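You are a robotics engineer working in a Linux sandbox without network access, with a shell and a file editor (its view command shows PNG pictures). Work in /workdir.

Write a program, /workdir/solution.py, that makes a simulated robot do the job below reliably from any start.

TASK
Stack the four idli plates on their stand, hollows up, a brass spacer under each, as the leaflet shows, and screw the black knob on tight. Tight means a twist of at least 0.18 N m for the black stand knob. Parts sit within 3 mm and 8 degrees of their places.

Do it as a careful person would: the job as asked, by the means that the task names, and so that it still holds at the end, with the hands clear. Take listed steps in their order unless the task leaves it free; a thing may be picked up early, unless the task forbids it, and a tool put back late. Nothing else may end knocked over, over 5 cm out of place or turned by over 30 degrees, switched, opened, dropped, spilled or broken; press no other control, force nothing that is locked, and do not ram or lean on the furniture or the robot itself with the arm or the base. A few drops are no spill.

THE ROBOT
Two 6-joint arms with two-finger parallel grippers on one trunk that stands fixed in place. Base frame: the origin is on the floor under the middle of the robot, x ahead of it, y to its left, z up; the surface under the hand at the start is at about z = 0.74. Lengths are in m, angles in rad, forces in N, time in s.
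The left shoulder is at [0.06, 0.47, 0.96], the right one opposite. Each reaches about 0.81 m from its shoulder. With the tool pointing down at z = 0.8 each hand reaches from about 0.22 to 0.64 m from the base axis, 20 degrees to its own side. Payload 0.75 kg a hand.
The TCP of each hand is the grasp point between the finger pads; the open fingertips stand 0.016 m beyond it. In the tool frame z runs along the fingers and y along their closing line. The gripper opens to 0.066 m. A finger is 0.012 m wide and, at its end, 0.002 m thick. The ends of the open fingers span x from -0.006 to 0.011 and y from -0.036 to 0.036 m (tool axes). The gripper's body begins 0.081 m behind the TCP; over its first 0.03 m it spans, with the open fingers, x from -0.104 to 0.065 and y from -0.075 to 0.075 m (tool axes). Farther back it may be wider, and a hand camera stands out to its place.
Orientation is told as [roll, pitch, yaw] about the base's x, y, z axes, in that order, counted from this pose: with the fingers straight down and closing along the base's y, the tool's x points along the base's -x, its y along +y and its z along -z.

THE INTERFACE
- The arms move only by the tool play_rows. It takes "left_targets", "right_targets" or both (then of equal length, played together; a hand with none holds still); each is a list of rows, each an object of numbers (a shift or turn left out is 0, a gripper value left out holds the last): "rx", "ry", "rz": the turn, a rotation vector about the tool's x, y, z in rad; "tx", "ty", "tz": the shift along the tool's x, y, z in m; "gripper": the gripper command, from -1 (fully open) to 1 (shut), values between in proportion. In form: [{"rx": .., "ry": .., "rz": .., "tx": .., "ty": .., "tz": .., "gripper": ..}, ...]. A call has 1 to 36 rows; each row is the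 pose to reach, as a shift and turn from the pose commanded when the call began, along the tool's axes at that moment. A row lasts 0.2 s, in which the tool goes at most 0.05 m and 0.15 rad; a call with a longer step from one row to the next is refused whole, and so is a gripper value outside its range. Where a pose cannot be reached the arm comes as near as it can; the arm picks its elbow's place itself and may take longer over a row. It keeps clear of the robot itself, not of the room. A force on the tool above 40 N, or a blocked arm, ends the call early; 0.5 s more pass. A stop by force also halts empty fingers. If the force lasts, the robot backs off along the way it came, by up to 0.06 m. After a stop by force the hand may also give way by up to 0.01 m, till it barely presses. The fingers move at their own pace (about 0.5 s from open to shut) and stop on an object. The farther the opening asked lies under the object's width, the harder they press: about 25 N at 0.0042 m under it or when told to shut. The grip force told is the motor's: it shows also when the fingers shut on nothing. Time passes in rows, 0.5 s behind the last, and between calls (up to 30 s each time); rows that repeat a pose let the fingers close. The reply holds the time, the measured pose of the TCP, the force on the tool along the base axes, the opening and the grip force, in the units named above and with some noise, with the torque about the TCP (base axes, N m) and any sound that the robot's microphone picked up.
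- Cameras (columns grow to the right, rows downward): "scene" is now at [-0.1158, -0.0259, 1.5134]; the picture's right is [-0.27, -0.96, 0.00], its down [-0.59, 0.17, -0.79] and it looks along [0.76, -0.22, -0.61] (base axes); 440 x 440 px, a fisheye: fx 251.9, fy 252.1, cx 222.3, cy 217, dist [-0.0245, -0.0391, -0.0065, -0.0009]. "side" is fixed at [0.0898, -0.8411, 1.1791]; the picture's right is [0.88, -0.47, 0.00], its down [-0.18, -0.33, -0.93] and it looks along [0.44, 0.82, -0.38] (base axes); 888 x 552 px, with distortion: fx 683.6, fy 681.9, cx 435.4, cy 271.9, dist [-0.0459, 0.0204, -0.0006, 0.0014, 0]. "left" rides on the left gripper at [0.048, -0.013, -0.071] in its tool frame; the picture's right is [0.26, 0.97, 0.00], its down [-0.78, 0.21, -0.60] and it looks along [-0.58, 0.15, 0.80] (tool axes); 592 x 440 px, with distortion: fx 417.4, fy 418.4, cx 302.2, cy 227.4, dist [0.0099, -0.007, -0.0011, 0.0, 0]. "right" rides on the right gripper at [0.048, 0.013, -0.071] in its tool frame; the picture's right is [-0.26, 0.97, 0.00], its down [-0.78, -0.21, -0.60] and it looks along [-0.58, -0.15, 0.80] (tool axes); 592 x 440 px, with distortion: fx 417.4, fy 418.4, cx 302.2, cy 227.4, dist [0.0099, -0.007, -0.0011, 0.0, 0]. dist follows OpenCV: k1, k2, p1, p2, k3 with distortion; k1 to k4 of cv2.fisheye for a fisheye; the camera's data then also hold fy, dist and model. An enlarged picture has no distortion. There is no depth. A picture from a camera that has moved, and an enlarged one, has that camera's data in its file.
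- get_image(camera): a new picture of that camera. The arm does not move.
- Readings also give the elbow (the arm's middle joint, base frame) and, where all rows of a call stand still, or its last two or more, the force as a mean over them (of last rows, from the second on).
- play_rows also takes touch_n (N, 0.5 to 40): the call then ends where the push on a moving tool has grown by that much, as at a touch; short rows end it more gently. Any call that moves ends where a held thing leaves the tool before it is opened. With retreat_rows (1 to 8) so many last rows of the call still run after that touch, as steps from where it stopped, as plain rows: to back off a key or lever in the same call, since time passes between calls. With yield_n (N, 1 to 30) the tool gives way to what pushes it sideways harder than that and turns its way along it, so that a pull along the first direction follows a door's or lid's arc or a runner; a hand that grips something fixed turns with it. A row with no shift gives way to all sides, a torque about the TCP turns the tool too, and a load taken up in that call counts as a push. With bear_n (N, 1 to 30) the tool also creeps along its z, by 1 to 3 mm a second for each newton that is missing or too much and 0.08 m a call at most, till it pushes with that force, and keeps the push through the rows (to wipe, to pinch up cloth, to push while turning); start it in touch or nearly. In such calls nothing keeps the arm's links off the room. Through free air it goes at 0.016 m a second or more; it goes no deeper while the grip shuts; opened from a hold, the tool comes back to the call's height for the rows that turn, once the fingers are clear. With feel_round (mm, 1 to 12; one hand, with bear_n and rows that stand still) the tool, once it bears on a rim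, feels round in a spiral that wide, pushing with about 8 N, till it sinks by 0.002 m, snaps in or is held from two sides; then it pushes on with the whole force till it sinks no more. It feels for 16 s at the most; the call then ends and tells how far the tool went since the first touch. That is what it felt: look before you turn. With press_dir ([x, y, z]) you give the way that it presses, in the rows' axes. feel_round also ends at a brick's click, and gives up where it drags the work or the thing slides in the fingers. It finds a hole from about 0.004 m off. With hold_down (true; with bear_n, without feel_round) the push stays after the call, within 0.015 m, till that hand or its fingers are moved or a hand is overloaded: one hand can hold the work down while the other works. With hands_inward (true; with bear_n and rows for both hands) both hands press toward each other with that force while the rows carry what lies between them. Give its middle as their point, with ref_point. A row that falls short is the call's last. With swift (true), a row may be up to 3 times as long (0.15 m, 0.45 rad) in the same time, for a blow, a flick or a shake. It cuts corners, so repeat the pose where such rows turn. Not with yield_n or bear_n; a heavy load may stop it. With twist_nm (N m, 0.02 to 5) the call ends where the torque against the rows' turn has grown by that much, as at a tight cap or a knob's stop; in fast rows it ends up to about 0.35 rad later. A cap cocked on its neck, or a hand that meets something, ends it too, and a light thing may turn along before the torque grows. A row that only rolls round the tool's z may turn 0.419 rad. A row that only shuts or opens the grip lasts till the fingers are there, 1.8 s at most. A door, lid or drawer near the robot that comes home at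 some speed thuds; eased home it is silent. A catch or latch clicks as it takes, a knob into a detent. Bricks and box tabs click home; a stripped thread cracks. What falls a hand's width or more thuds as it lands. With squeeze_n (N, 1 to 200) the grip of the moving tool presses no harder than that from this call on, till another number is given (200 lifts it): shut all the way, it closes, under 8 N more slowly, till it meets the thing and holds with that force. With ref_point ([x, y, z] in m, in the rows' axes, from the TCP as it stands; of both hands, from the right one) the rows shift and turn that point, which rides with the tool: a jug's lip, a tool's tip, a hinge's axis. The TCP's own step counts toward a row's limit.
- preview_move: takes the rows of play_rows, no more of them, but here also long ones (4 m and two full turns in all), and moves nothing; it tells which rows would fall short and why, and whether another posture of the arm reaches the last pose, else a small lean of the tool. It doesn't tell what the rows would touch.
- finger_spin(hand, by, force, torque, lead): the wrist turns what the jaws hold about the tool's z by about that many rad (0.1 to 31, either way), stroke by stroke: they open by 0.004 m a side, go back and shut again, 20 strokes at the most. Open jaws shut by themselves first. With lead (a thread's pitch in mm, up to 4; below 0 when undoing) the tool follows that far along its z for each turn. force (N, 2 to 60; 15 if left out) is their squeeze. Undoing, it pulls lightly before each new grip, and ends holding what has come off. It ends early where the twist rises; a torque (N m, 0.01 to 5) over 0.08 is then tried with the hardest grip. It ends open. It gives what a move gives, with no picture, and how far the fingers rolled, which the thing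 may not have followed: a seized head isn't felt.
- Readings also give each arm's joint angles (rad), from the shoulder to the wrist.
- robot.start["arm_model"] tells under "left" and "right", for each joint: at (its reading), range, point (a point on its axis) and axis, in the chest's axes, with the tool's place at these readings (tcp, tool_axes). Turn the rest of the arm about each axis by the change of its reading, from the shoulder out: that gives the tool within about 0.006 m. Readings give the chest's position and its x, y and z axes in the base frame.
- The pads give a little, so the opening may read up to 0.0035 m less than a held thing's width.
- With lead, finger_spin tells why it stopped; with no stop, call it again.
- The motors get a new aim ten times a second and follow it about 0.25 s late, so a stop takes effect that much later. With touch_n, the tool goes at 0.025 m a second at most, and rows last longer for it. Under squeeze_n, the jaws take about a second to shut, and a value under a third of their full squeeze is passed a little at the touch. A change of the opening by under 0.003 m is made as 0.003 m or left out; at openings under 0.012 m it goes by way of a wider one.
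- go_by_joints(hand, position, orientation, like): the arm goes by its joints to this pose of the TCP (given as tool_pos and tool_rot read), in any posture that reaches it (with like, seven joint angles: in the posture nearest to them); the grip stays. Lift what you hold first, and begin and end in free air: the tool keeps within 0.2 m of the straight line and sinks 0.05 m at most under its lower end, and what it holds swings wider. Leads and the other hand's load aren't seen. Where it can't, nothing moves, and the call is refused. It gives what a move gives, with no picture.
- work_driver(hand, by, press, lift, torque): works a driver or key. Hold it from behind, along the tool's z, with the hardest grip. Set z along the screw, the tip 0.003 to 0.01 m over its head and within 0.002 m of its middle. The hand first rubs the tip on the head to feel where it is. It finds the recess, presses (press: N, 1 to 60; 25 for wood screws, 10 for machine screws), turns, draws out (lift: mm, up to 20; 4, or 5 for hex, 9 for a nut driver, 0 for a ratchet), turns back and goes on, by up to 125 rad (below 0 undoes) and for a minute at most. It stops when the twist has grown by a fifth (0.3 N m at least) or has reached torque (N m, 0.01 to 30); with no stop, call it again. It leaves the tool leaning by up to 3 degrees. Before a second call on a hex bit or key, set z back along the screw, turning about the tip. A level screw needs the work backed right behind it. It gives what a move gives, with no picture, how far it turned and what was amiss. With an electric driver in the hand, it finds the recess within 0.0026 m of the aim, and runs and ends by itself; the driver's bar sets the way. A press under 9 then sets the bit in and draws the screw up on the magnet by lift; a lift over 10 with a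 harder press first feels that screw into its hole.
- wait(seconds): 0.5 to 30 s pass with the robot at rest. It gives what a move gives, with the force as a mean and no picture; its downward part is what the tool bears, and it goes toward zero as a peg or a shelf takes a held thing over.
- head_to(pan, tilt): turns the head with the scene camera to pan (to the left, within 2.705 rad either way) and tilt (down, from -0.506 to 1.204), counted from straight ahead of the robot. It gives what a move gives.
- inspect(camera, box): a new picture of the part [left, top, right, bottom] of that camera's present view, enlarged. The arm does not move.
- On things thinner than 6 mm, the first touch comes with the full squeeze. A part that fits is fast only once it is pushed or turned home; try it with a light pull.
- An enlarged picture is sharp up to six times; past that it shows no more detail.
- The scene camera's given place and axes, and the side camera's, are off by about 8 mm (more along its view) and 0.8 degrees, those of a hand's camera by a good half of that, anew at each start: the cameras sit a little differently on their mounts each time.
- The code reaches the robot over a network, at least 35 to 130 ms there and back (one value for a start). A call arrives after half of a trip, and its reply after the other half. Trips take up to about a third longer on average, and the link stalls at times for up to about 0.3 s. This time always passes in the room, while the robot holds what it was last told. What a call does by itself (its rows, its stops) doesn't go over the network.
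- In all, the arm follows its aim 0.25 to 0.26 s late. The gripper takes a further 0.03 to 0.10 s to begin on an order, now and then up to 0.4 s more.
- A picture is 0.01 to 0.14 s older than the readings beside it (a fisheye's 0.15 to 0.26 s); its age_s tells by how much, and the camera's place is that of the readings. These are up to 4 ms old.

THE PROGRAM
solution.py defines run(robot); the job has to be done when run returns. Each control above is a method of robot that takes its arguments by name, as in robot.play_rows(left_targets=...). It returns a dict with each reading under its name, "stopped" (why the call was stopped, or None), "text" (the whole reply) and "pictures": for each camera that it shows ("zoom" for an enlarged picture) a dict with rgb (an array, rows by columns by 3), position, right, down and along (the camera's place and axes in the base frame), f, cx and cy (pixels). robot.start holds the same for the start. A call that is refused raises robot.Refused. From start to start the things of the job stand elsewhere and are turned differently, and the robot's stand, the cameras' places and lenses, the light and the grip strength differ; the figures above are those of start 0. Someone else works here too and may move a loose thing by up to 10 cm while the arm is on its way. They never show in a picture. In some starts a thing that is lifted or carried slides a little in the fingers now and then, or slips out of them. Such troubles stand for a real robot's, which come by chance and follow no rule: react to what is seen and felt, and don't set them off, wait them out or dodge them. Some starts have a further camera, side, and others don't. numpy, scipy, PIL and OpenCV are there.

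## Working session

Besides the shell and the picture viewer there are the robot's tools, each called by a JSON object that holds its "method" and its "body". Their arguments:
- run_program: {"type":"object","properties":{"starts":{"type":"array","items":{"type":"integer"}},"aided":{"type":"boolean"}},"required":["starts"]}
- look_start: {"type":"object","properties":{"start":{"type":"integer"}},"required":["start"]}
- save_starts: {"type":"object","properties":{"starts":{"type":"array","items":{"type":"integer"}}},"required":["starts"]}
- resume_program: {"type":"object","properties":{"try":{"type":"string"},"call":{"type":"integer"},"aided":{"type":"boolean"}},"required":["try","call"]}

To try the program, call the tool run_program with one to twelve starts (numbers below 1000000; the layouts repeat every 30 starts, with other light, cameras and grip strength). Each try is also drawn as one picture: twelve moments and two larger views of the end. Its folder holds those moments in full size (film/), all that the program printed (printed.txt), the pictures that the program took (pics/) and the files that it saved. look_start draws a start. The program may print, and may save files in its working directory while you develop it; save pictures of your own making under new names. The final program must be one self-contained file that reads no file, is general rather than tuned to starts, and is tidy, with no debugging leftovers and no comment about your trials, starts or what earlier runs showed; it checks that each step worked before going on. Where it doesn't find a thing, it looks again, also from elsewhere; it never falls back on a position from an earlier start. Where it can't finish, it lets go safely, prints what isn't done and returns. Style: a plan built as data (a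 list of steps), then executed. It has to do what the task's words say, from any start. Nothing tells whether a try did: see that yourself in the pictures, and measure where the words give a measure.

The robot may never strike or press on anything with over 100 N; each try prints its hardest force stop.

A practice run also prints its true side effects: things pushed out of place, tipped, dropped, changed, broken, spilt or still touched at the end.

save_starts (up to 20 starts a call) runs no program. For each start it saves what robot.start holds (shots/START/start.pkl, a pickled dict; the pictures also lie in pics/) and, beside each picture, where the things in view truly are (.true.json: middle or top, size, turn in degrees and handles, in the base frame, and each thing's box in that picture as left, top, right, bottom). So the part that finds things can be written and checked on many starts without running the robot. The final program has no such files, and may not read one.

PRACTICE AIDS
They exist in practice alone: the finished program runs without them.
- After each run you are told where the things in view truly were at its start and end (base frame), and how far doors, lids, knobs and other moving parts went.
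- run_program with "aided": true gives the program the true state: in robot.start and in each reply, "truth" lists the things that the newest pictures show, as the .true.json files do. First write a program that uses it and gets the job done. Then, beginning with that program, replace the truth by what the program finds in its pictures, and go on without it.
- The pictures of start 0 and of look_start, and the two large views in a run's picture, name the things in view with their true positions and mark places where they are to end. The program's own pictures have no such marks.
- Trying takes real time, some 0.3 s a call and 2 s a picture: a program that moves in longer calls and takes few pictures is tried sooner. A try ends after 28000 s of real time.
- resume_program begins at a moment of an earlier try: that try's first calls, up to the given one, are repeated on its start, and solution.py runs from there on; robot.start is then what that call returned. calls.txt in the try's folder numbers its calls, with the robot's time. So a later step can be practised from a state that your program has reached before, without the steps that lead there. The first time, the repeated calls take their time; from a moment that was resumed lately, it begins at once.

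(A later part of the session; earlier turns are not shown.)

```bash
cd /workdir && sed -n 300,535p src/60_job.py
```

```text
        arm.go((p + lift, R), step=0.008)
        log('lifted', mm(arm.pose()[0] - p))
        p, R = arm.pose()
        arm.go((p + flat(goal - arm.point(ROD_POINT)), R), step=0.01, hold=2)
        p, R = arm.pose()
        arm.go((p - lift, R), step=0.004, hold=1)
        arm.stay(2, 0.045)
        self.stand = np.r_[arm.point(ROD_POINT)[:2], TABLE]
        p, R = arm.pose()
        arm.go((p - 0.06 * toward(heading_of(R)) + 0.01 * UP, R), step=0.02)
        need(self.see_stack(arm, self.count), 'the stand is not where it was set down')
        log('set down', mm(self.stand - goal))
        need(np.linalg.norm(self.stand - goal) < 0.02, 'the stand is not where it should be')

    # Taking a thing up

    def crowding(self, thing, p, R):
        """By how much, in all, the open fingers and the hand come too near to other things."""
        half = WIDTH[thing.kind] / 2 + 0.007
        fingers = np.array([[x, s * (half + 0.003 + 0.43 * back), FINGER_END - back] for s in (1, -1)
                            for back in (0, 0.01, 0.02, 0.04) for x in (-0.002 - 0.3 * back, 0.009 + 0.21 * back)])
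        others = [(t.base, RADIUS[t.kind], t.base[2] + HEIGHT[t.kind]) for t in self.loose
                  if np.linalg.norm(t.base - thing.base) > 0.012]
        others += [(self.stand, PLATE_RADIUS, SEATS[self.count]), (self.stand, 0.02, 2.0)]
        return sum(max(0.012 - np.maximum(np.linalg.norm((points - base)[:, :2], axis=1) - radius, points[:, 2] - top).min(), 0)
                   for points in (p + fingers @ R.T, p + HAND @ R.T) for base, radius, top in others)

    def placing_axes(self, arm, held):
        """Tool axes that set a held thing upright over the rod, a plate turned against the one below."""
        R = frame_of(hand_frame(0, 0) @ held.axis).T @ hand_frame(0, 0)
        swing = arm.bearing(self.tip) - heading_of(R)
        if held.kind == 'plate' and self.count > 1:
            swing += wrap(self.due_yaw + THIRD / 2 - azimuth_of((R @ held.axes)[:, 0]) - swing, THIRD)
        return turn(UP * swing) @ R

    def choose_grip(self, arm, thing):
        """The tool's axes for taking a thing such that it can be put on the rod as well."""
        point, options = GRIP_POINT[thing.kind], []
        for tilt in (0, 12, 25, 41) if thing.kind == 'knob' else (25, 33, 41, 50):
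            for aside in np.arange(-150, 151, 10) * DEG:
                R = frame_of(thing.axis) @ hand_frame(arm.bearing(thing.base) + aside, tilt * DEG)
                p = thing.at(GRIP_HEIGHT[thing.kind]) - R @ point
                held = thing.in_hand(p, R)
                S = self.placing_axes(arm, held)
                options.append((0.12 * tilt + 0.5 * abs(aside) + 2 * wrap(heading_of(S) - arm.bearing(self.tip)) ** 2
                                + arm.strain((p, R), (p + 0.05 * UP, R), (self.tip + 0.025 * UP - S @ held.base, S))
                                + 400 * self.crowding(thing, p, R), R))
        cost, R = min(options, key=lambda option: option[0])
        log('grip', cost, dg(math.acos(-R[2, 2])), dg(wrap(heading_of(R) - arm.bearing(thing.base))))
        need(cost < math.inf, f'the {thing.kind} is out of reach')
        return R

    def look_at(self, arm, thing):
        """A loose thing as the hand's camera sees it from a little way off."""
        for aside in (0, 0.6):
            self.travel(arm, *self.viewpoint(arm, thing.at(MIDDLE[thing.kind]), aside, 50 * DEG, 0.22), opening=OPEN)
            if thing.kind == 'plate':
                seen = find_plate(arm.look(), thing.base, 0.03)
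            else:
                seen = find_outline(arm.look(ball(thing.base, 0.04)), thing.kind, thing.base, [0.012, 0.012, 0.005])
            if seen is not None: log('look', thing.kind, mm(seen.base - thing.base), dg(seen.axis[:2]), seen.quality)
            if seen is not None and seen.quality > 0.6:
                return seen
        raise Trouble(f'the {thing.kind} is not where it was')

    def look_closely(self, arm, thing):
        """A thing just ahead of the fingers, or between them."""
        view = arm.look(ball(thing.at(GRIP_HEIGHT[thing.kind]), 0.025))
        if thing.tumbled:
            seen = find_tumbled([view], thing.kind, thing.centre, [0.004, 0.004, 0.001], thing.axis, 0)
        else:
            seen = find_outline(view, thing.kind, thing.base, [0.005, 0.005, 0.002], thing.axes)
        log('close', mm(seen.base - thing.base), seen.quality, dg(lean_of(seen.axis)))
        need(seen.quality > (0.35 if thing.tumbled else 0.45), f'the {thing.kind} is not before the fingers')
        return seen

    def shut_on(self, arm, thing):
        arm.stay(3, 0)
        log('width', arm.opening)
        need(-0.005 < arm.opening - WIDTH[thing.kind] < 0.002, f'the fingers did not close on the {thing.kind}')

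    def grasp(self, arm, thing, R, height, way=UP):
        """Comes down on a thing from a height, or at it from another way, and grips it. Returns the thing as last seen."""
        point = GRIP_POINT[thing.kind]
        arm.go(*arm.over(thing.at(GRIP_HEIGHT[thing.kind]) + 0.03 * way - R @ point, R, height), opening=WIDTH[thing.kind] + 0.014)
        thing = self.look_closely(arm, thing)
        grip = thing.at(GRIP_HEIGHT[thing.kind])
        arm.go((grip + 0.012 * way - R @ point, R), step=0.01)
        arm.settle(point, grip + 0.012 * way, R, 0.002, 0.004)
        arm.go((grip - R @ point, R), step=0.004)
        miss = arm.settle(point, grip, R, 0.0009, 0.0009)
        log('settle', mm(miss))
        need(np.linalg.norm(miss) < 0.003, f'the fingers do not get to the {thing.kind}')
        self.shut_on(arm, thing)
        return thing

    def lift(self, arm, thing):
        """Lifts a thing that the fingers have shut on."""
        p, R = arm.pose()
        arm.held, arm.origin = thing.in_hand(p, R), thing
        arm.held.base[1] = 0
        arm.go((p + 0.05 * UP, R), step=0.012)

    def pick(self, arm, thing):
        seen = self.look_at(arm, thing)
        seen = self.grasp(arm, seen, self.choose_grip(arm, seen), TRAY + 0.07)
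        self.loose.remove(thing)
        self.lift(arm, seen)
        if seen.kind != 'knob':          # the knob's wall mirrors the tray; it shows well only over the stack
            self.see_held(arm)

    def see_held(self, arm):
        """Looks how the held thing sits in the fingers now."""
        kind, (p, R) = arm.held.kind, arm.pose()
        base, axes = p + R @ arm.held.base, R @ arm.held.axes
        view = arm.look(ball(base + GRIP_HEIGHT[kind] * axes[:, 2], 0.027))
        seen = find_outline(view, kind, base, [0.008] * 3, axes, 0.03 if kind == 'knob' else 0.1)
        log('held', mm(R.T @ (seen.base - base)), dg(turn_of(seen.axes @ axes.T)), seen.quality, arm.opening)
        need(seen.quality > 0.5, f'the {kind} has slid in the fingers')
        if kind == 'plate':
            seen = find_held_plate(arm.look(), seen) or seen
            log('  vents', mm(R.T @ (seen.base - base)), dg(turn_of(seen.axes @ axes.T)), seen.quality)
        arm.held = seen.in_hand(p, R)

    def put_back(self, arm):
        """Sets the held thing down where it came from."""
        R = arm.origin.axes @ arm.held.axes.T
        p = arm.origin.base - R @ arm.held.base
        self.travel(arm, p + 0.03 * UP, R, step=0.025)
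        arm.go((p + 0.012 * UP, R), step=0.008)
        arm.settle(arm.held.base, arm.origin.base + 0.008 * UP, R, 0.002, 0.003, 4)
        arm.go((p, R), step=0.003, hold=1)

    def let_go(self, arm, height):
        """Opens the fingers and takes them straight up to a height."""
        arm.stay(2, min(arm.opening + 0.016, OPEN))
        arm.held = None
        p, R = arm.pose()
        if p[2] < height:
            arm.go((arm.within_reach(p + 0.03 * UP, R), R), (arm.within_reach(np.r_[p[:2], max(height, p[2] + 0.03)], R), R), step=0.02)

    # Putting a thing on the rod

    def find_bore(self, arm, aim, R):
        """Brings the held thing's bore down over the rod's tip. Returns whether it went on."""
        mouth = arm.held.base
        arm.go((aim + 0.006 * UP - R @ mouth, R), step=0.005)
        log('hover', mm(arm.settle(mouth, aim + 0.004 * UP, R, 0.0005, 0.0015)))
        depths = []
        while len(depths) < 6 or depths[-1] > depths[-5] + 0.001:
            miss = aim - arm.point(mouth)
            log('  press', mm(miss), self.body.now[arm.side + '_force'])
            if miss[2] > 0.0045:
                return True
            depths.append(miss[2])
            arm.nudge(mouth, np.r_[0.8 * miss[:2], -0.002], R)
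        return False

    def lower(self, arm, height, R):
        """Slides the held thing down the rod until its underside is at a height."""
        mouth = arm.held.base
        start = arm.point(mouth)[2]
        for z in np.linspace(start, height, 2 + int((start - height) / 0.03))[1:]:
            arm.go((np.r_[self.stand[:2], z] - R @ mouth, R), step=0.008)
            log('  lower', mm(np.r_[self.stand[:2], z] - arm.point(mouth)), self.body.now[arm.side + '_force'])

    def carry_to_rod(self, arm):
        """Carries the held thing low over the table, and lifts it only beside the stand."""
        here, axes = arm.pose()
        R = self.placing_axes(arm, arm.held)
        p = self.tip + 0.025 * UP - R @ arm.held.base
        away = flat(here - self.stand)
        beside = here - unit(away) * max(np.linalg.norm(away) - BESIDE, 0)
        axes = turn(UP * (arm.bearing(beside) - arm.bearing(here))) @ axes
        arm.go((arm.within_reach(beside, axes), axes), (arm.within_reach(np.r_[beside[:2], p[2]], R), R), (p, R), step=0.025)

    def put_on(self, arm):
        kind, self.viewer, self.unsure = arm.held.kind, None, True
        self.carry_to_rod(arm)
        for again in range(3):
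            need(self.stand_is_still_there(), 'the stand has been moved')
            self.see_held(arm)
            R = self.placing_axes(arm, arm.held)
            if self.find_bore(arm, self.tip + (next(self.feel) if again else 0), R):
                break
            arm.go((self.tip + 0.025 * UP - R @ arm.held.base, R), step=0.008)
        else:
            raise Trouble(f'the {kind} does not go on the rod')
        if kind == 'knob':
            arm.stay(4, **arm.pressing(4))
            log('knob depth', mm(self.tip - arm.point(arm.held.base)))
            need(arm.point(arm.held.base)[2] > self.tip[2] - 0.013, 'the knob has gone past the rod')
            arm.held = None
            arm.swing(self.tip, -math.pi, **arm.pressing(6))
            arm.stay(4, **arm.pressing(1))
        else:
            self.lower(arm, self.tip[2] - HEIGHT[kind] - 0.013, R)
            rod = find_rod([arm.look(ball(self.tip - 0.01 * UP, 0.02))], self.tip, 0.009, [0.002] * 3)
            log('through', rod.quality)
            need(rod.quality > 0.77, f'the rod does not come through the {kind}')
            self.lower(arm, self.rise + max(SEATS[self.count] - 0.001, TIP - ROD_ROOM - GRIP_HEIGHT[kind]), R)
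        self.let_go(arm, TIP + 0.04)

    def note_stacked(self, arm):
        """Looks whether the next thing sits on the rod, and counts it if so."""
        new_plate = ORDER[self.count] == 'plate'
        if not self.see_stack(arm, self.count + 1, new_plate):
            return False
        if new_plate:
            self.due_yaw = self.due_yaw + THIRD / 2 if self.count > 1 else self.yaw
        self.count, self.unsure = self.count + 1, False
        return True

    def stack(self, kind):
        """Puts the next thing on the rod."""
        if self.unsure and self.note_stacked(self.nearest_arm(self.stand)):
            return
        self.unsure = False
        thing = self.choose(kind)
        arm = self.nearest_arm(thing.base)
        self.find_tip(arm)
        self.pick(arm, thing)
        self.put_on(arm)
        need(self.note_stacked(arm), f'the {kind} is not in its seat')

    def stagger(self):
        """Turns the top plate on the rod, if need be, so that its hollows lie between those below."""
        for _ in range(3):
            error = wrap(self.yaw - self.due_yaw, THIRD)
            log('stagger', dg(error))
            if abs(error) < 3 * DEG:
                return
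            arm = self.nearest_arm(self.stand)
            plate = self.see_stack(arm, self.count)
            need(plate, 'the stand is not as it was')
            plate.axes = turn(UP * plate.yaw)
```

```bash
cd /workdir && cat src/10_geometry.py src/50_arm.py src/55_head.py
```

```text
import itertools
import math

import cv2
import numpy as np
from scipy.ndimage import gaussian_filter1d
from scipy.spatial.transform import Rotation

# ---------------------------------------------------------------- geometry

UP = np.array([0.0, 0.0, 1.0])
LEVEL = np.eye(3)
THIRD = 2 * math.pi / 3
DEG = math.pi / 180


class Trouble(Exception):
    """A step did not work out."""


def unit(v):
    return np.asarray(v, float) / np.linalg.norm(v)


def wrap(angle, period=2 * math.pi):
    return (angle + period / 2) % period - period / 2


def flat(v):
    return np.array([v[0], v[1], 0.0])


def toward(azimuth):
    return np.array([math.cos(azimuth), math.sin(azimuth), 0.0])


def azimuth_of(v):
    return math.atan2(v[1], v[0])


def lean_of(v):
    return math.atan2(math.hypot(v[0], v[1]), v[2])


def turn(vector):
    """Rotation matrix of a rotation vector."""
    return cv2.Rodrigues(np.asarray(vector, float))[0]


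def turn_of(R):
    return Rotation.from_matrix(R).as_rotvec()


def leaning(x, y):
    return turn([x, y, 0.0])


def frame_of(axis):
    """The smallest rotation that takes the vertical to this axis."""
    return turn(toward(azimuth_of(axis) + math.pi / 2) * lean_of(axis))


def hand_frame(heading, tilt):
    """Tool axes with the fingers tilted from straight down toward heading, and closing across it."""
    return turn(UP * heading) @ turn([0, -tilt, 0]) @ np.diag([-1.0, 1.0, -1.0])


def heading_of(R):
    return math.atan2(-R[0, 1], R[1, 1])


def robust_fit(residual, start, prior, spread, rounds=6):
    """Gauss-Newton with Cauchy weights. Residuals are in units of their own scatter; the unknowns
    have the given prior values and spreads. Returns the unknowns, their covariance and the residuals."""
    x, spread = np.array(start, float), np.asarray(spread, float)
    for _ in range(rounds):
        r = residual(x)
        J = np.array([(residual(x + step) - r) * 1e3 for step in np.diag(spread * 1e-3)]).T
        scale = max(2.0, 1.5 * np.median(np.abs(r))) if len(r) else 1.0
        w = 1 / (1 + (r / scale) ** 2)
        cov = np.linalg.inv(J.T @ (w[:, None] * J) + np.eye(len(x)))
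        x = x - spread * (cov @ (J.T @ (w * r) + (x - prior) / spread))
    return x, cov * np.outer(spread, spread), residual(x)


# ---------------------------------------------------------------- the arms

SIDES = ('left', 'right')
JOINTS = [0, 1, 3, 4, 5, 6]
OPEN = 0.066
WRIST = 0.2                              # from the wrist's middle to the TCP
SLACK = np.array([0.003, 0.010, 0.0045, 0.0035, 0.0035, 0.003])     # friction's dead band in each joint
CAMERA_PLACE = {'left': np.array([0.0484, -0.01285, -0.0706]), 'right': np.array([0.0484, 0.01285, -0.0706])}
CAMERA_AXES = {'left': turn([-0.54376, -0.41816, 1.26407]), 'right': turn([-0.44824, -0.58211, 1.75944])}


class Chain:
    """An arm's kinematics, from the model that the robot tells."""

    def __init__(self, start, side):
        model = start['arm_model'][side]
        chest, chest_axes = np.array(start['chest position']), np.array(start['chest axes']).T
        self.at = np.array(model['at'])[JOINTS]
        self.range = np.array(model['range'])[JOINTS]
        self.points = np.array(model['point'])[JOINTS] @ chest_axes.T + chest
        self.axes = np.array([unit(chest_axes @ model['axis'][j]) for j in JOINTS])
        self.tcp = chest_axes @ model['tcp'] + chest
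        self.tool = Rotation.from_matrix(chest_axes @ np.array(model['tool_axes']).T).as_matrix()
        self.shoulder = self.points[1]
        self.sign = np.sign(self.axes[0, 2])
        self.reach = sum(np.linalg.norm(self.points[a] - self.points[b]) for a, b in ((1, 2), (2, 4)))

    def forward(self, q):
        """The tool's place and axes, and each joint's point and axis."""
        R, t = np.eye(3), np.zeros(3)
        points, axes = [], []
        for point, axis, angle in zip(self.points, self.axes, q - self.at):
            points.append(R @ point + t)
            axes.append(R @ axis)
            step = turn(axis * angle)
            t, R = t + R @ (point - step @ point), R @ step
        return R @ self.tcp + t, R @ self.tool, np.array(points), np.array(axes)

    def error(self, q, p, R):
        """How far a pose lies from that of q, and the Jacobian at q."""
        here, axes_here, points, axes = self.forward(q)
        return np.r_[p - here, turn_of(R @ axes_here.T)], np.vstack([np.cross(axes, here - points).T, axes.T])

    def inverse(self, p, R, seed=None):
        """Joint angles for a pose, or None."""
        if np.linalg.norm(p - WRIST * R[:, 2] - self.shoulder) > self.reach - 0.003:
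            return None
        if seed is None:
            bearing = azimuth_of(p - WRIST * R[:, 2] - self.shoulder)
            seed = [self.sign * bearing, 0.2, 1.7, 0, 1.2, self.sign * wrap(bearing - heading_of(R))]
        q = np.array(seed, float)
        for _ in range(40):
            e, J = self.error(q, p, R)
            if np.abs(e).max() < 2e-5:
                return q
            step = np.linalg.solve(J.T @ J + 1e-5 * np.eye(6), J.T @ e)
            q = np.clip(q + step * min(1, 0.4 / np.abs(step).max()), self.range[:, 0] + 0.08, self.range[:, 1] - 0.08)
        return None


class Arm(Eye):
    """One arm with its camera. Poses are true ones: the motors' readings with the offsets that
    the arm has learned from its own pictures."""

    def __init__(self, body, side):
        self.body, self.side = body, side
        self.chain = Chain(body.now, side)
        self.offsets, self.mount, self.finger_mount = np.zeros(6), np.zeros(6), np.zeros(6)
        self.lag = np.zeros(6)           # how far the command is reckoned to lie ahead of the motors
        self.sightings = []
        self.held, self.origin = None, None      # the held thing in tool axes, and as it stood before
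        self.lens = View(body.now['pictures'][side])
        self.read()

    def read(self):
        """Joint angles from the last reply, refined by the finer reading of the TCP's place."""
        now = self.body.now
        q = np.array(now[self.side + '_joint angles'])[JOINTS]
        R = Rotation.from_euler('xyz', now[self.side + '_tool_rot']).as_matrix() @ hand_frame(0, 0)
        e, J = self.chain.error(q, np.array(now[self.side + '_tool_pos']), R)
        weight = np.array([4, 4, 4, 0.6, 0.6, 0.6]) ** 2
        self.q = q + np.linalg.solve(J.T @ (weight[:, None] * J) + 0.3 * np.eye(6), J.T @ (weight * e))
        self.opening = now[self.side + '_gripper_width']

    def pose(self, q=None):
        return self.chain.forward((self.q if q is None else q) + self.offsets)[:2]

    def joints_for(self, p, R, seed=None):
        q = self.chain.inverse(p, R, None if seed is None else seed + self.offsets)
        return None if q is None else q - self.offsets

    def strain(self, *poses):
        """How awkward these poses are, for a straight wrist or elbow; endless if one is out of reach."""
        joints = [self.joints_for(*pose) for pose in poses]
        if any(q is None or q[2] < 0.35 for q in joints):
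            return math.inf
        return sum(15 * max(0.4 - q[4], 0) + 3 * max(0.9 - q[2], 0) for q in joints)

    def bearing(self, point):
        return azimuth_of(point - self.chain.shoulder)

    def camera(self, p, R, mount=None):
        mount = self.mount if mount is None else mount
        return p + R @ (CAMERA_PLACE[self.side] + mount[:3]), R @ turn(mount[3:]) @ CAMERA_AXES[self.side]

    def viewpoint(self, target, azimuth, elevation, distance):
        """The tool pose from which the camera looks at target along azimuth, down by elevation."""
        along = CAMERA_AXES[self.side][:, 2]
        tilt = math.acos(math.sin(elevation) / math.hypot(along[0], along[2])) - math.atan2(-along[0], along[2])
        R = hand_frame(azimuth - azimuth_of(hand_frame(0, tilt) @ along), tilt)
        return target - distance * R @ along - R @ CAMERA_PLACE[self.side], R

    def look(self, points=None):
        """A picture, enlarged to what holds the points if any are given."""
        p, R = self.pose()
        self.lens.pos, self.lens.R = self.camera(p, R)
        view = self.body.picture(self.side, None if points is None else self.lens.box_round(points))
        view.pos, view.R = self.lens.pos, self.lens.R
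        view.hands = [(*arm.pose(), arm.opening) for arm in self.body.arms.values()]
        return view

    # Learning the offsets

    def note_fingers(self, view):
        pose = view.pos, view.R, view.hands
        view.pos, view.R, view.hands = CAMERA_PLACE[self.side], CAMERA_AXES[self.side], []
        mount = find_mount(view, self.opening)
        view.pos, view.R, view.hands = pose
        return mount

    def note_plate(self, view, plate, name, height):
        """Keeps a sighting of a plate that lies level at this height; name ties sightings of one plate together."""
        self.sightings.append((self.q, view.R.T @ (plate.base - view.pos), view.R.T @ plate.axes, name, height))

    def learn(self):
        """Fits the joints' and the camera's offsets so that all sightings agree."""
        names = sorted({s[3] for s in self.sightings})

        def seen(x):
            rows = []
            for q, base, axes, _, _ in self.sightings:
                eye, eye_axes = self.camera(*self.chain.forward(q + x[:6])[:2], x[6:12])
                axes = eye_axes @ axes
                rows.append(np.r_[eye + eye_axes @ base, axes[:2, 2], azimuth_of(axes[:, 0])])
            return np.array(rows)

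        def residual(x):
            rows, out = seen(x), []
            for name in names:
                mine = [i for i, s in enumerate(self.sightings) if s[3] == name]
                group = rows[mine]
                group[:, 5] = wrap(group[:, 5] - group[0, 5], THIRD)
                mean = group.mean(0)
                out.append(((group - mean) / [4e-4, 4e-4, 4e-4, 0.002, 0.002, 0.003]).ravel())
                out.append([(mean[2] - self.sightings[mine[0]][4]) / 5e-4, mean[3] / 0.002, mean[4] / 0.002])
            return np.concatenate(out)

        prior = np.r_[self.offsets[0], np.zeros(5), self.finger_mount]
        spread = [1e-4, 0.01, 0.01, 0.045, 0.03, 0.04, 3e-4, 3e-4, 4e-4, 0.003, 0.003, 0.003]
        x, _, r = robust_fit(residual, np.r_[self.offsets, self.mount], prior, spread, 7)
        self.offsets, self.mount = x[:6], x[6:]
        return np.median(np.abs(r))

    # Moving

    def track(self, waypoints, step=0.035, spin=0.13):
        """Joint angles, one set a row, along straight lines through the waypoints (place, axes)."""
        q, path = self.q, []
        p0, R0 = self.pose()
        for p1, R1 in waypoints:
            aside = [wrap(heading_of(R) - self.bearing(p)) for p, R in ((p0, R0), (p1, R1))]
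            swing = aside[1] - aside[0] + wrap(self.bearing(p1) - self.bearing(p0))
            rest = turn_of(turn(-UP * swing) @ R1 @ R0.T)
            n = max(1, math.ceil(np.linalg.norm(p1 - p0) / step), math.ceil(math.hypot(swing, np.linalg.norm(rest)) / spin))
            for s in np.arange(1, n + 1) / n:
                q = self.joints_for(p0 + s * (p1 - p0), turn(UP * swing * s) @ turn(rest * s) @ R0, q)
                if q is None:
                    raise Trouble(f'the {self.side} arm cannot reach {np.round(p1, 3)}')
                path.append(q)
            p0, R0 = p1, R1
        return path

    def rows(self, path):
        """Rows for play_rows; each joint is aimed beyond its goal by its dead band."""
        start = self.q + self.lag
        aims, last, lag = [start], self.q, self.lag
        for q in path:
            lag = np.clip(lag + 2 * (q - last), -SLACK, SLACK)
            aims.append(q + lag)
            last = q
        poses = [self.chain.forward(start)[:2]]
        for a, b in zip(aims, aims[1:]):
            (p0, R0), (p1, R1) = poses[-1], self.chain.forward(b)[:2]
            n = 1 + int(max(np.linalg.norm(p1 - p0) / 0.048, np.linalg.norm(turn_of(R0.T @ R1)) / 0.145))
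            poses += [self.chain.forward(a + (b - a) * (i + 1) / n)[:2] for i in range(n)]
        return poses, aims[-1]

    def go(self, *waypoints, step=0.035, opening=None, hold=0, **options):
        path = self.track(waypoints, step)
        return self.body.play({self: path + path[-1:] * hold}, opening, **options)

    def within_reach(self, p, R):
        """This place, drawn in toward the shoulder as far as the reach needs."""
        inward = unit(flat(self.chain.shoulder - p))
        return next((p + d * inward for d in np.arange(0, 0.2, 0.005)
                     if np.linalg.norm(p + d * inward - WRIST * R[:, 2] - self.chain.shoulder) < self.chain.reach - 0.015), p)

    def over(self, p, R, height):
        """Waypoints up to a height, across at it, and down to a pose."""
        ends = [(self.within_reach(np.r_[q[:2], height], S), S) for q, S in (self.pose(), (p, R)) if q[2] < height]
        return ends + [(p, R)]

    def nudge(self, point, shift, R):
        """Shifts a point of the tool a little, with the joints that answer best, and turns the tool toward R."""
        p, now = self.pose()
        J = self.chain.error(self.q + self.offsets, p, now)[1]
        J[:3] += np.cross(J[3:].T, now @ point).T
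        weight = 1 / np.array([3e-4, 3e-4, 6e-4, 0.015, 0.015, 0.015])
        A, e = weight[:, None] * J, weight * np.r_[shift, turn_of(R @ now.T)]
        step = np.linalg.solve(A.T @ A + np.diag((0.3 * SLACK / SLACK.min() ** 2) ** 2 * 0.1), A.T @ e)
        return self.body.play({self: [self.q + step]})

    def point(self, point):
        p, R = self.pose()
        return p + R @ point

    def settle(self, point, target, R, across, upright, tries=12):
        """Nudges until a point of the tool lies at target, within so much across and upright."""
        for _ in range(tries):
            miss = target - self.point(point)
            if math.hypot(*miss[:2]) < across and abs(miss[2]) < upright:
                break
            self.nudge(point, 0.8 * miss * [1, 1, abs(miss[2]) > 0.5 * upright], R)
        return target - self.point(point)

    def swing(self, centre, angle, **options):
        """Turns the tool about the vertical through centre, by this angle or as far as the joints allow.
        Returns how far it meant to turn, and why it was stopped."""
        p, R = self.pose()
        path = [self.q]
        count = math.ceil(abs(angle) / 0.1)
        for n in range(count):
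            S = turn(UP * angle * (n + 1) / count)
            q = self.joints_for(centre + S @ (p - centre), S @ R, path[-1])
            if q is None or q[2] < min(0.3, self.q[2] - 0.1) or abs(q[5]) > max(2.7, abs(self.q[5])):
                break
            path.append(q)
        angle *= (len(path) - 1) / count
        if R[2, 2] > -0.998 or len(path) == 1:
            return angle, self.body.play({self: path[1:] or path}, **options)
        count = math.ceil(abs(angle) / 0.3)
        return angle, self.body.rows({self.side + '_targets': [{'rz': -angle * (n + 1) / count} for n in range(count)]}, **options)

    def pressing(self, force):
        """Options for play_rows that make the tool press straight down."""
        return {'bear_n': force, 'press_dir': (-self.pose()[1][2]).tolist()}

    def twist(self):
        """The torque about the vertical that the wrist's last joint bears."""
        along = self.chain.forward(self.q)[1][:, 2]
        return float(np.array(self.body.now[self.side + '_torque']) @ along / along[2])

    def stay(self, rows, opening=None, **options):
        return self.body.play({self: [self.q] * rows}, opening, **options)


class Body:
    """The robot: its last readings, its arms, and the calls that move them."""

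    def __init__(self, robot):
        self.robot, self.now = robot, robot.start
        self.arms = {side: Arm(self, side) for side in SIDES}

    def call(self, name, **arguments):
        try:
            self.now = getattr(self.robot, name)(**arguments)
        except self.robot.Refused as refusal:
            raise Trouble(f'{name} was refused: {refusal}')
        for arm in self.arms.values():
            arm.read()
        return self.now

    def picture(self, camera, box=None):
        if box is None:
            return View(self.robot.get_image(camera=camera)['pictures'][camera])
        return View(self.robot.inspect(camera=camera, box=box)['pictures']['zoom'])

    def rows(self, targets, **options):
        """Plays rows. Only a stop on the twist that was asked for is in order; it is returned."""
        stopped = self.call('play_rows', **targets, **options)['stopped']
        if stopped:
            for side in SIDES:
                self.arms[side].lag *= side + '_targets' not in targets
            if 'twist_nm' not in options or 'torque' not in stopped:
                raise Trouble(stopped)
        return stopped

    def play(self, paths, opening=None, **options):
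        """Plays joint paths on one arm or both. Returns why it was stopped, or None."""
        plans = {arm: arm.rows(path) for arm, path in paths.items()}
        short = {arm: np.abs(np.array(path) - arm.q).max() < 0.03 for arm, path in paths.items()}
        count = max(len(poses) for poses, _ in plans.values()) - 1
        for first in range(0, count, 36):
            targets = {}
            for arm, (poses, _) in plans.items():
                poses = poses + poses[-1:] * (count + 1 - len(poses))
                p0, R0 = poses[first]
                rows = [dict(zip(('tx', 'ty', 'tz', 'rx', 'ry', 'rz'), map(float, np.r_[R0.T @ (p - p0), turn_of(R0.T @ R)])))
                        for p, R in poses[first + 1:first + 37]]
                if opening is not None:
                    rows[0]['gripper'] = float(np.clip(1 - 2 * opening / OPEN, -1, 1))
                targets[arm.side + '_targets'] = rows
            if self.rows(targets, **options):
                return self.now['stopped']
        for arm, (_, aim) in plans.items():
            arm.lag = np.clip(aim - (arm.q if short[arm] else paths[arm][-1]), -SLACK, SLACK)
        return None


# ---------------------------------------------------------------- the head

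class Head(Eye):
    """The scene camera, with the offset of its mount as learned from what the hands saw."""

    def __init__(self, body):
        self.body, self.mount, self.lens = body, np.zeros(6), None

    def aim(self, pan, tilt):
        self.body.call('head_to', pan=pan, tilt=tilt)
        self.lens = self.look()

    def look(self, points=None):
        view = self.body.picture('scene', None if points is None else self.lens.box_round(points))
        view.told = view.pos, view.R
        self.correct(view, self.mount)
        view.hands = [(*arm.pose(), arm.opening) for arm in self.body.arms.values()]
        return view

    @staticmethod
    def correct(view, mount):
        p, R = view.told
        view.pos, view.R = p + R @ mount[:3], R @ turn(mount[3:])

    def table(self):
        boxes = [np.array([[x, y + side, TABLE] for x in (NEAR + 0.06, FAR - 0.08) for side in (-0.23, 0.23)])
                 for y in (-0.4, 0, 0.4)]
        return mosaic([self.look()] + [self.look(box) for box in boxes])

    def agree(self, pairs):
        """Sets the mount's offset and the arms' turn about their bases so that all see the things in
        the same places. Each pair is an arm, a thing as that arm saw it, and as the head saw it."""
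        arms = list(self.body.arms.values())

        def residual(x):
            self.correct(self.lens, x[:6])
            out = []
            for arm, by_arm, by_head in pairs:
                pivot = arm.chain.points[0]
                point = pivot + turn(arm.chain.axes[0] * x[6 + arms.index(arm)]) @ (by_arm.at(MIDDLE[by_arm.kind]) - pivot)
                out.append((self.lens.R.T @ unit(point - self.lens.pos) - by_head.ray) / 0.001)
            return np.concatenate(out)

        x, _, r = robust_fit(residual, np.zeros(8), np.zeros(8), [0.008] * 3 + [0.014] * 3 + [0.02] * 2, 8)
        self.mount = x[:6]
        self.correct(self.lens, self.mount)
        for arm, change in zip(arms, x[6:]):
            arm.offsets[0] += change
        return np.abs(r).max()
```

{"method": "resume_program", "body": {"try": "018_start5", "call": 369, "aided": true}}

```text
start 5: the program ran to its end; ended at 414 s after 37 calls; force stops 0; side effects: none; picture: runs/023_start5/film.png
truly, at the start (base frame, m): idli stand foot middle [0.498, -0.015, 0.83], turned 161.0 degrees; brass spacer middle [0.295, 0.178, 0.751], turned -88.0 degrees; idli plate middle [0.328, 0.316, 0.755], turned -88.0 degrees; brass spacer middle [0.285, -0.228, 0.751], turned -91.0 degrees; idli plate middle [0.322, -0.366, 0.755], turned -66.0 degrees; brass spacer middle [0.355, 0.18, 0.751], turned -88.0 degrees; idli plate middle [0.577, 0.31, 0.756], turned 20.0 degrees; brass spacer middle [0.345, -0.229, 0.751], turned -91.0 degrees; idli plate middle [0.497, -0.296, 0.755], turned -16.0 degrees; black stand knob middle [0.463, -0.423, 0.758], turned -91.0 degrees; orange drying tray middle [0.409, -0.325, 0.746], turned -91.0 degrees; green drying tray middle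 [0.416, 0.278, 0.746], turned -88.0 degrees; idli stand leaflet middle [0.731, -0.027, 0.873], turned -93.0 degrees
truly, at the end (base frame, m): idli stand foot middle [0.38, -0.049, 0.83], turned 162.0 degrees; idli plate middle [0.381, -0.05, 0.858], turned 136.0 degrees; idli plate middle [0.38, -0.05, 0.782], turned 16.0 degrees; brass spacer middle [0.38, -0.05, 0.877], turned -62.0 degrees; idli plate middle [0.294, 0.486, 0.753], turned 31.0 degrees; idli plate middle [0.381, -0.049, 0.82], turned -43.0 degrees; black stand knob middle [0.463, -0.423, 0.758], turned -91.0 degrees; orange drying tray middle [0.409, -0.325, 0.746], turned -91.0 degrees; green drying tray middle [0.416, 0.276, 0.746], turned -87.0 degrees; yellow napkin middle [0.611, -0.61, 0.746], its own corners [[0.536, -0.608, 0.741], [0.434, -0.704, 0.742], [0.621, -0.548, 0.742], [0.805, -0.543, 0.749]], 54% lying open
```

```bash
cd /workdir && cat runs/023_start5/log.txt | cut -c1-400; cat runs/023_start5/printed.txt | head -20
```

```text
398 survey [382.4 -48.5 740. ] [('knob', array([ 466.2, -421.7]), 0.98)]
403 strays plate [(array([375.8, -42. , 755.5]), 0.24), (array([ 685.6, -134.9,  755.5]), 0.25), (array([479.1, -58.3, 755.5]), 0.37), (array([ 619.3, -604.9,  755.5]), 0.24), (array([ 509.9, -374.2,  755.5]), 0.14)]
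416 strays plate [(array([379.1, -39.6, 755.5]), 0.3), (array([ 474.3, -184.7,  755.5]), 0.19), (array([701.8,   5.5, 755.5]), 0.26), (array([ 401.4, -278.4,  755.5]), 0.22), (array([316.2, 217.3, 755.5]), 0.12)]
419 chosen [0.2934 0.4867 0.744 ]
420 [(' plate', [0.381, -0.05, 0.858], 0, 136.0), (' plate', [0.38, -0.05, 0.782], 0, 16.0), (' plate', [0.294, 0.486, 0.753], 2, 31.0), (' plate', [0.381, -0.049, 0.82], 0, -43.0)]
```

View /workdir/runs/023_start5/film.png

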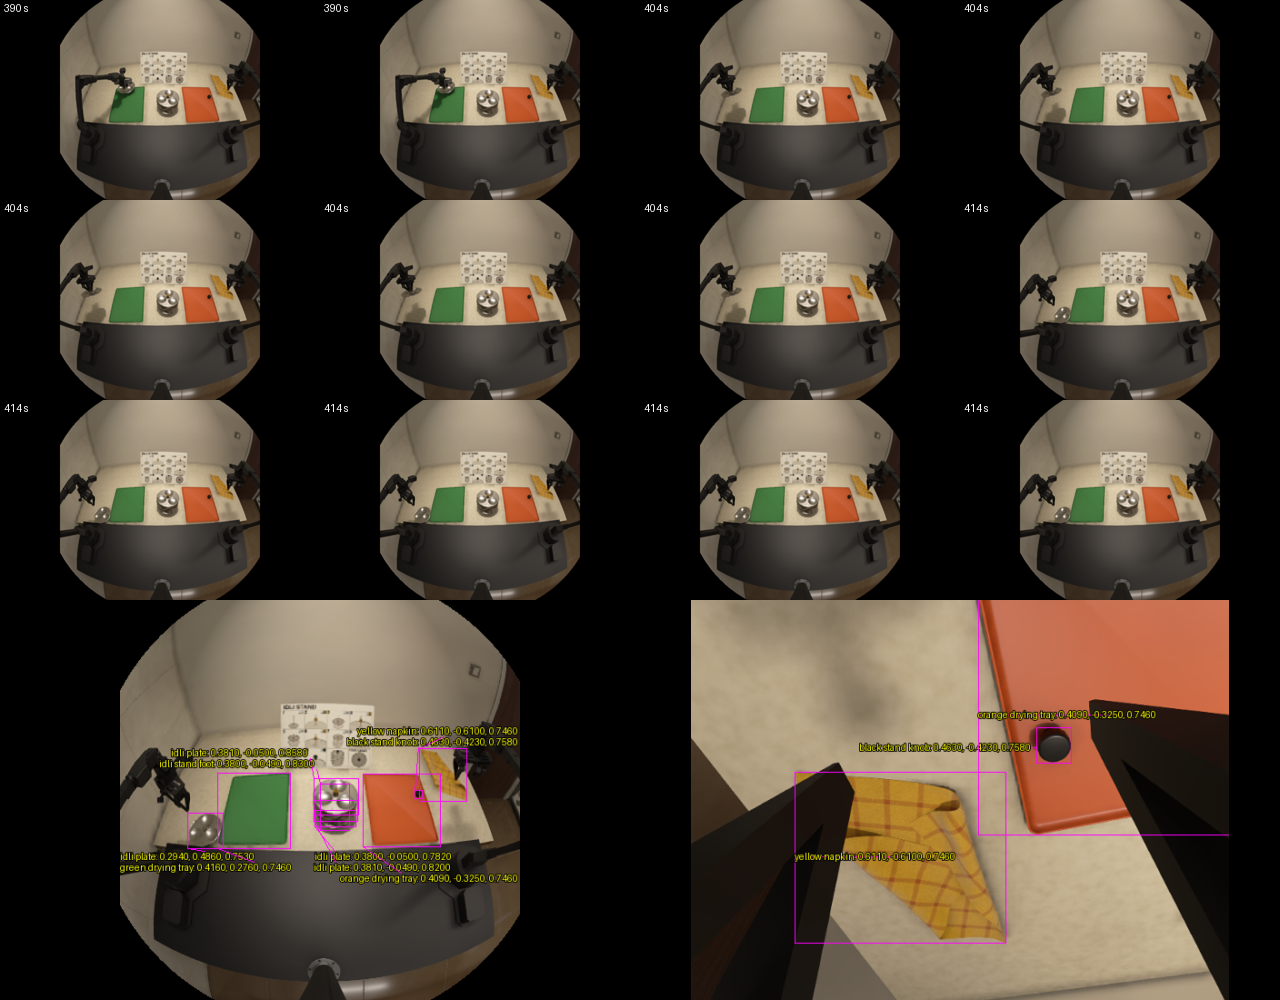

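```bash
cd /workdir && grep -v "press\|lower" runs/018_start5/log.txt | awk '$1>=340' | cut -c1-200 | head -40; sed -n 345,400p runs/018_start5/calls.txt | cut -c1-160
```

```text
343 top plate [ 1.2 -0.6 -0.8] [-0.14 -0.06] -0.54 12
344 top spacer [ 0.1 -1.2  0.1] 0.8043
344 ===== put plate 4 on the rod 367.4
348 rod [381.8 -49.7] [-1.2  0.8 -1.4] 0.7532913
350 look plate [ 0.2 -0.2  0.7] [-1.44  0.05] 12
350 grip 3.179 25 20 [ 0.38  0.67  1.63 -0.46  0.44  0.83] [ 1.02  0.63  0.98 -0.01  1.09  0.  ]
352 close [-0.5 -0.3 -0.5] 0.9028
361 settle [-0.1  0.9  0.6]
362 width 0.0182
364 held [-0.6  0.1  0.5] [-0.12  1.19 -0.  ] 0.9828 0.0182
365   vents [-0.6  0.1  0.5] [0.06 1.2  4.82] 4
366 STOPPED stopped in row 26 (left hand): the held thing left the tool; the commanded pose is now the measured one
366 TROUBLE put plate 4 on the rod stopped in row 26 (left hand): the held thing left the tool; the commanded pose is now the measured one 22
383 survey [381.9 -48.8 740. ] [('knob', array([ 466.4, -421.7]), 0.98)]
432 TROUBLE put plate 4 on the rod no loose plate is to be seen 12
448 survey [381.9 -48.8 740. ] [('knob', array([ 466.4, -421.7]), 0.98)]
497 TROUBLE put plate 4 on the rod no loose plate is to be seen 12
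513 survey [381.9 -48.8 740. ] [('knob', array([ 466.4, -421.7]), 0.98)]
562 TROUBLE put plate 4 on the rod no loose plate is to be seen 12
578 survey [381.9 -48.8 740. ] [('knob', array([ 466.4, -421.7]), 0.98)]
627 TROUBLE put plate 4 on the rod no loose plate is to be seen 12
627 ===== let go 503.8
345 369.1 s play_rows
346 369.1 s inspect
347 371.5 s play_rows
348 371.6 s inspect
349 376.4 s play_rows
350 376.4 s get_image
351 379.0 s play_rows
352 379.1 s inspect
353 380.2 s play_rows
354 381.6 s play_rows
355 382.6 s play_rows
356 383.3 s play_rows
357 384.1 s play_rows
358 384.9 s play_rows
359 385.6 s play_rows
360 386.4 s play_rows
361 387.2 s play_rows
362 388.5 s play_rows
363 389.9 s play_rows
364 390.0 s inspect
365 390.2 s get_image
366 396.4 s play_rows
367 397.6 s play_rows
368 401.4 s play_rows
369 402.2 s play_rows
370 403.2 s head_to
371 403.3 s get_image
372 403.4 s get_image
373 403.4 s inspect
374 403.5 s inspect
375 403.6 s inspect
376 404.2 s inspect
377 404.6 s inspect
378 404.7 s inspect
379 404.8 s inspect
380 404.9 s inspect
381 405.0 s inspect
382 405.2 s inspect
383 405.5 s inspect
384 407.7 s play_rows
385 407.8 s get_image
386 408.2 s inspect
387 408.3 s inspect
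388 408.4 s inspect
389 408.6 s inspect
390 408.7 s inspect
391 408.8 s inspect
392 410.5 s play_rows
393 410.5 s get_image
394 411.0 s inspect
395 411.1 s inspect
396 411.3 s inspect
397 411.4 s inspect
398 411.5 s inspect
399 411.6 s inspect
400 413.6 s play_rows
```

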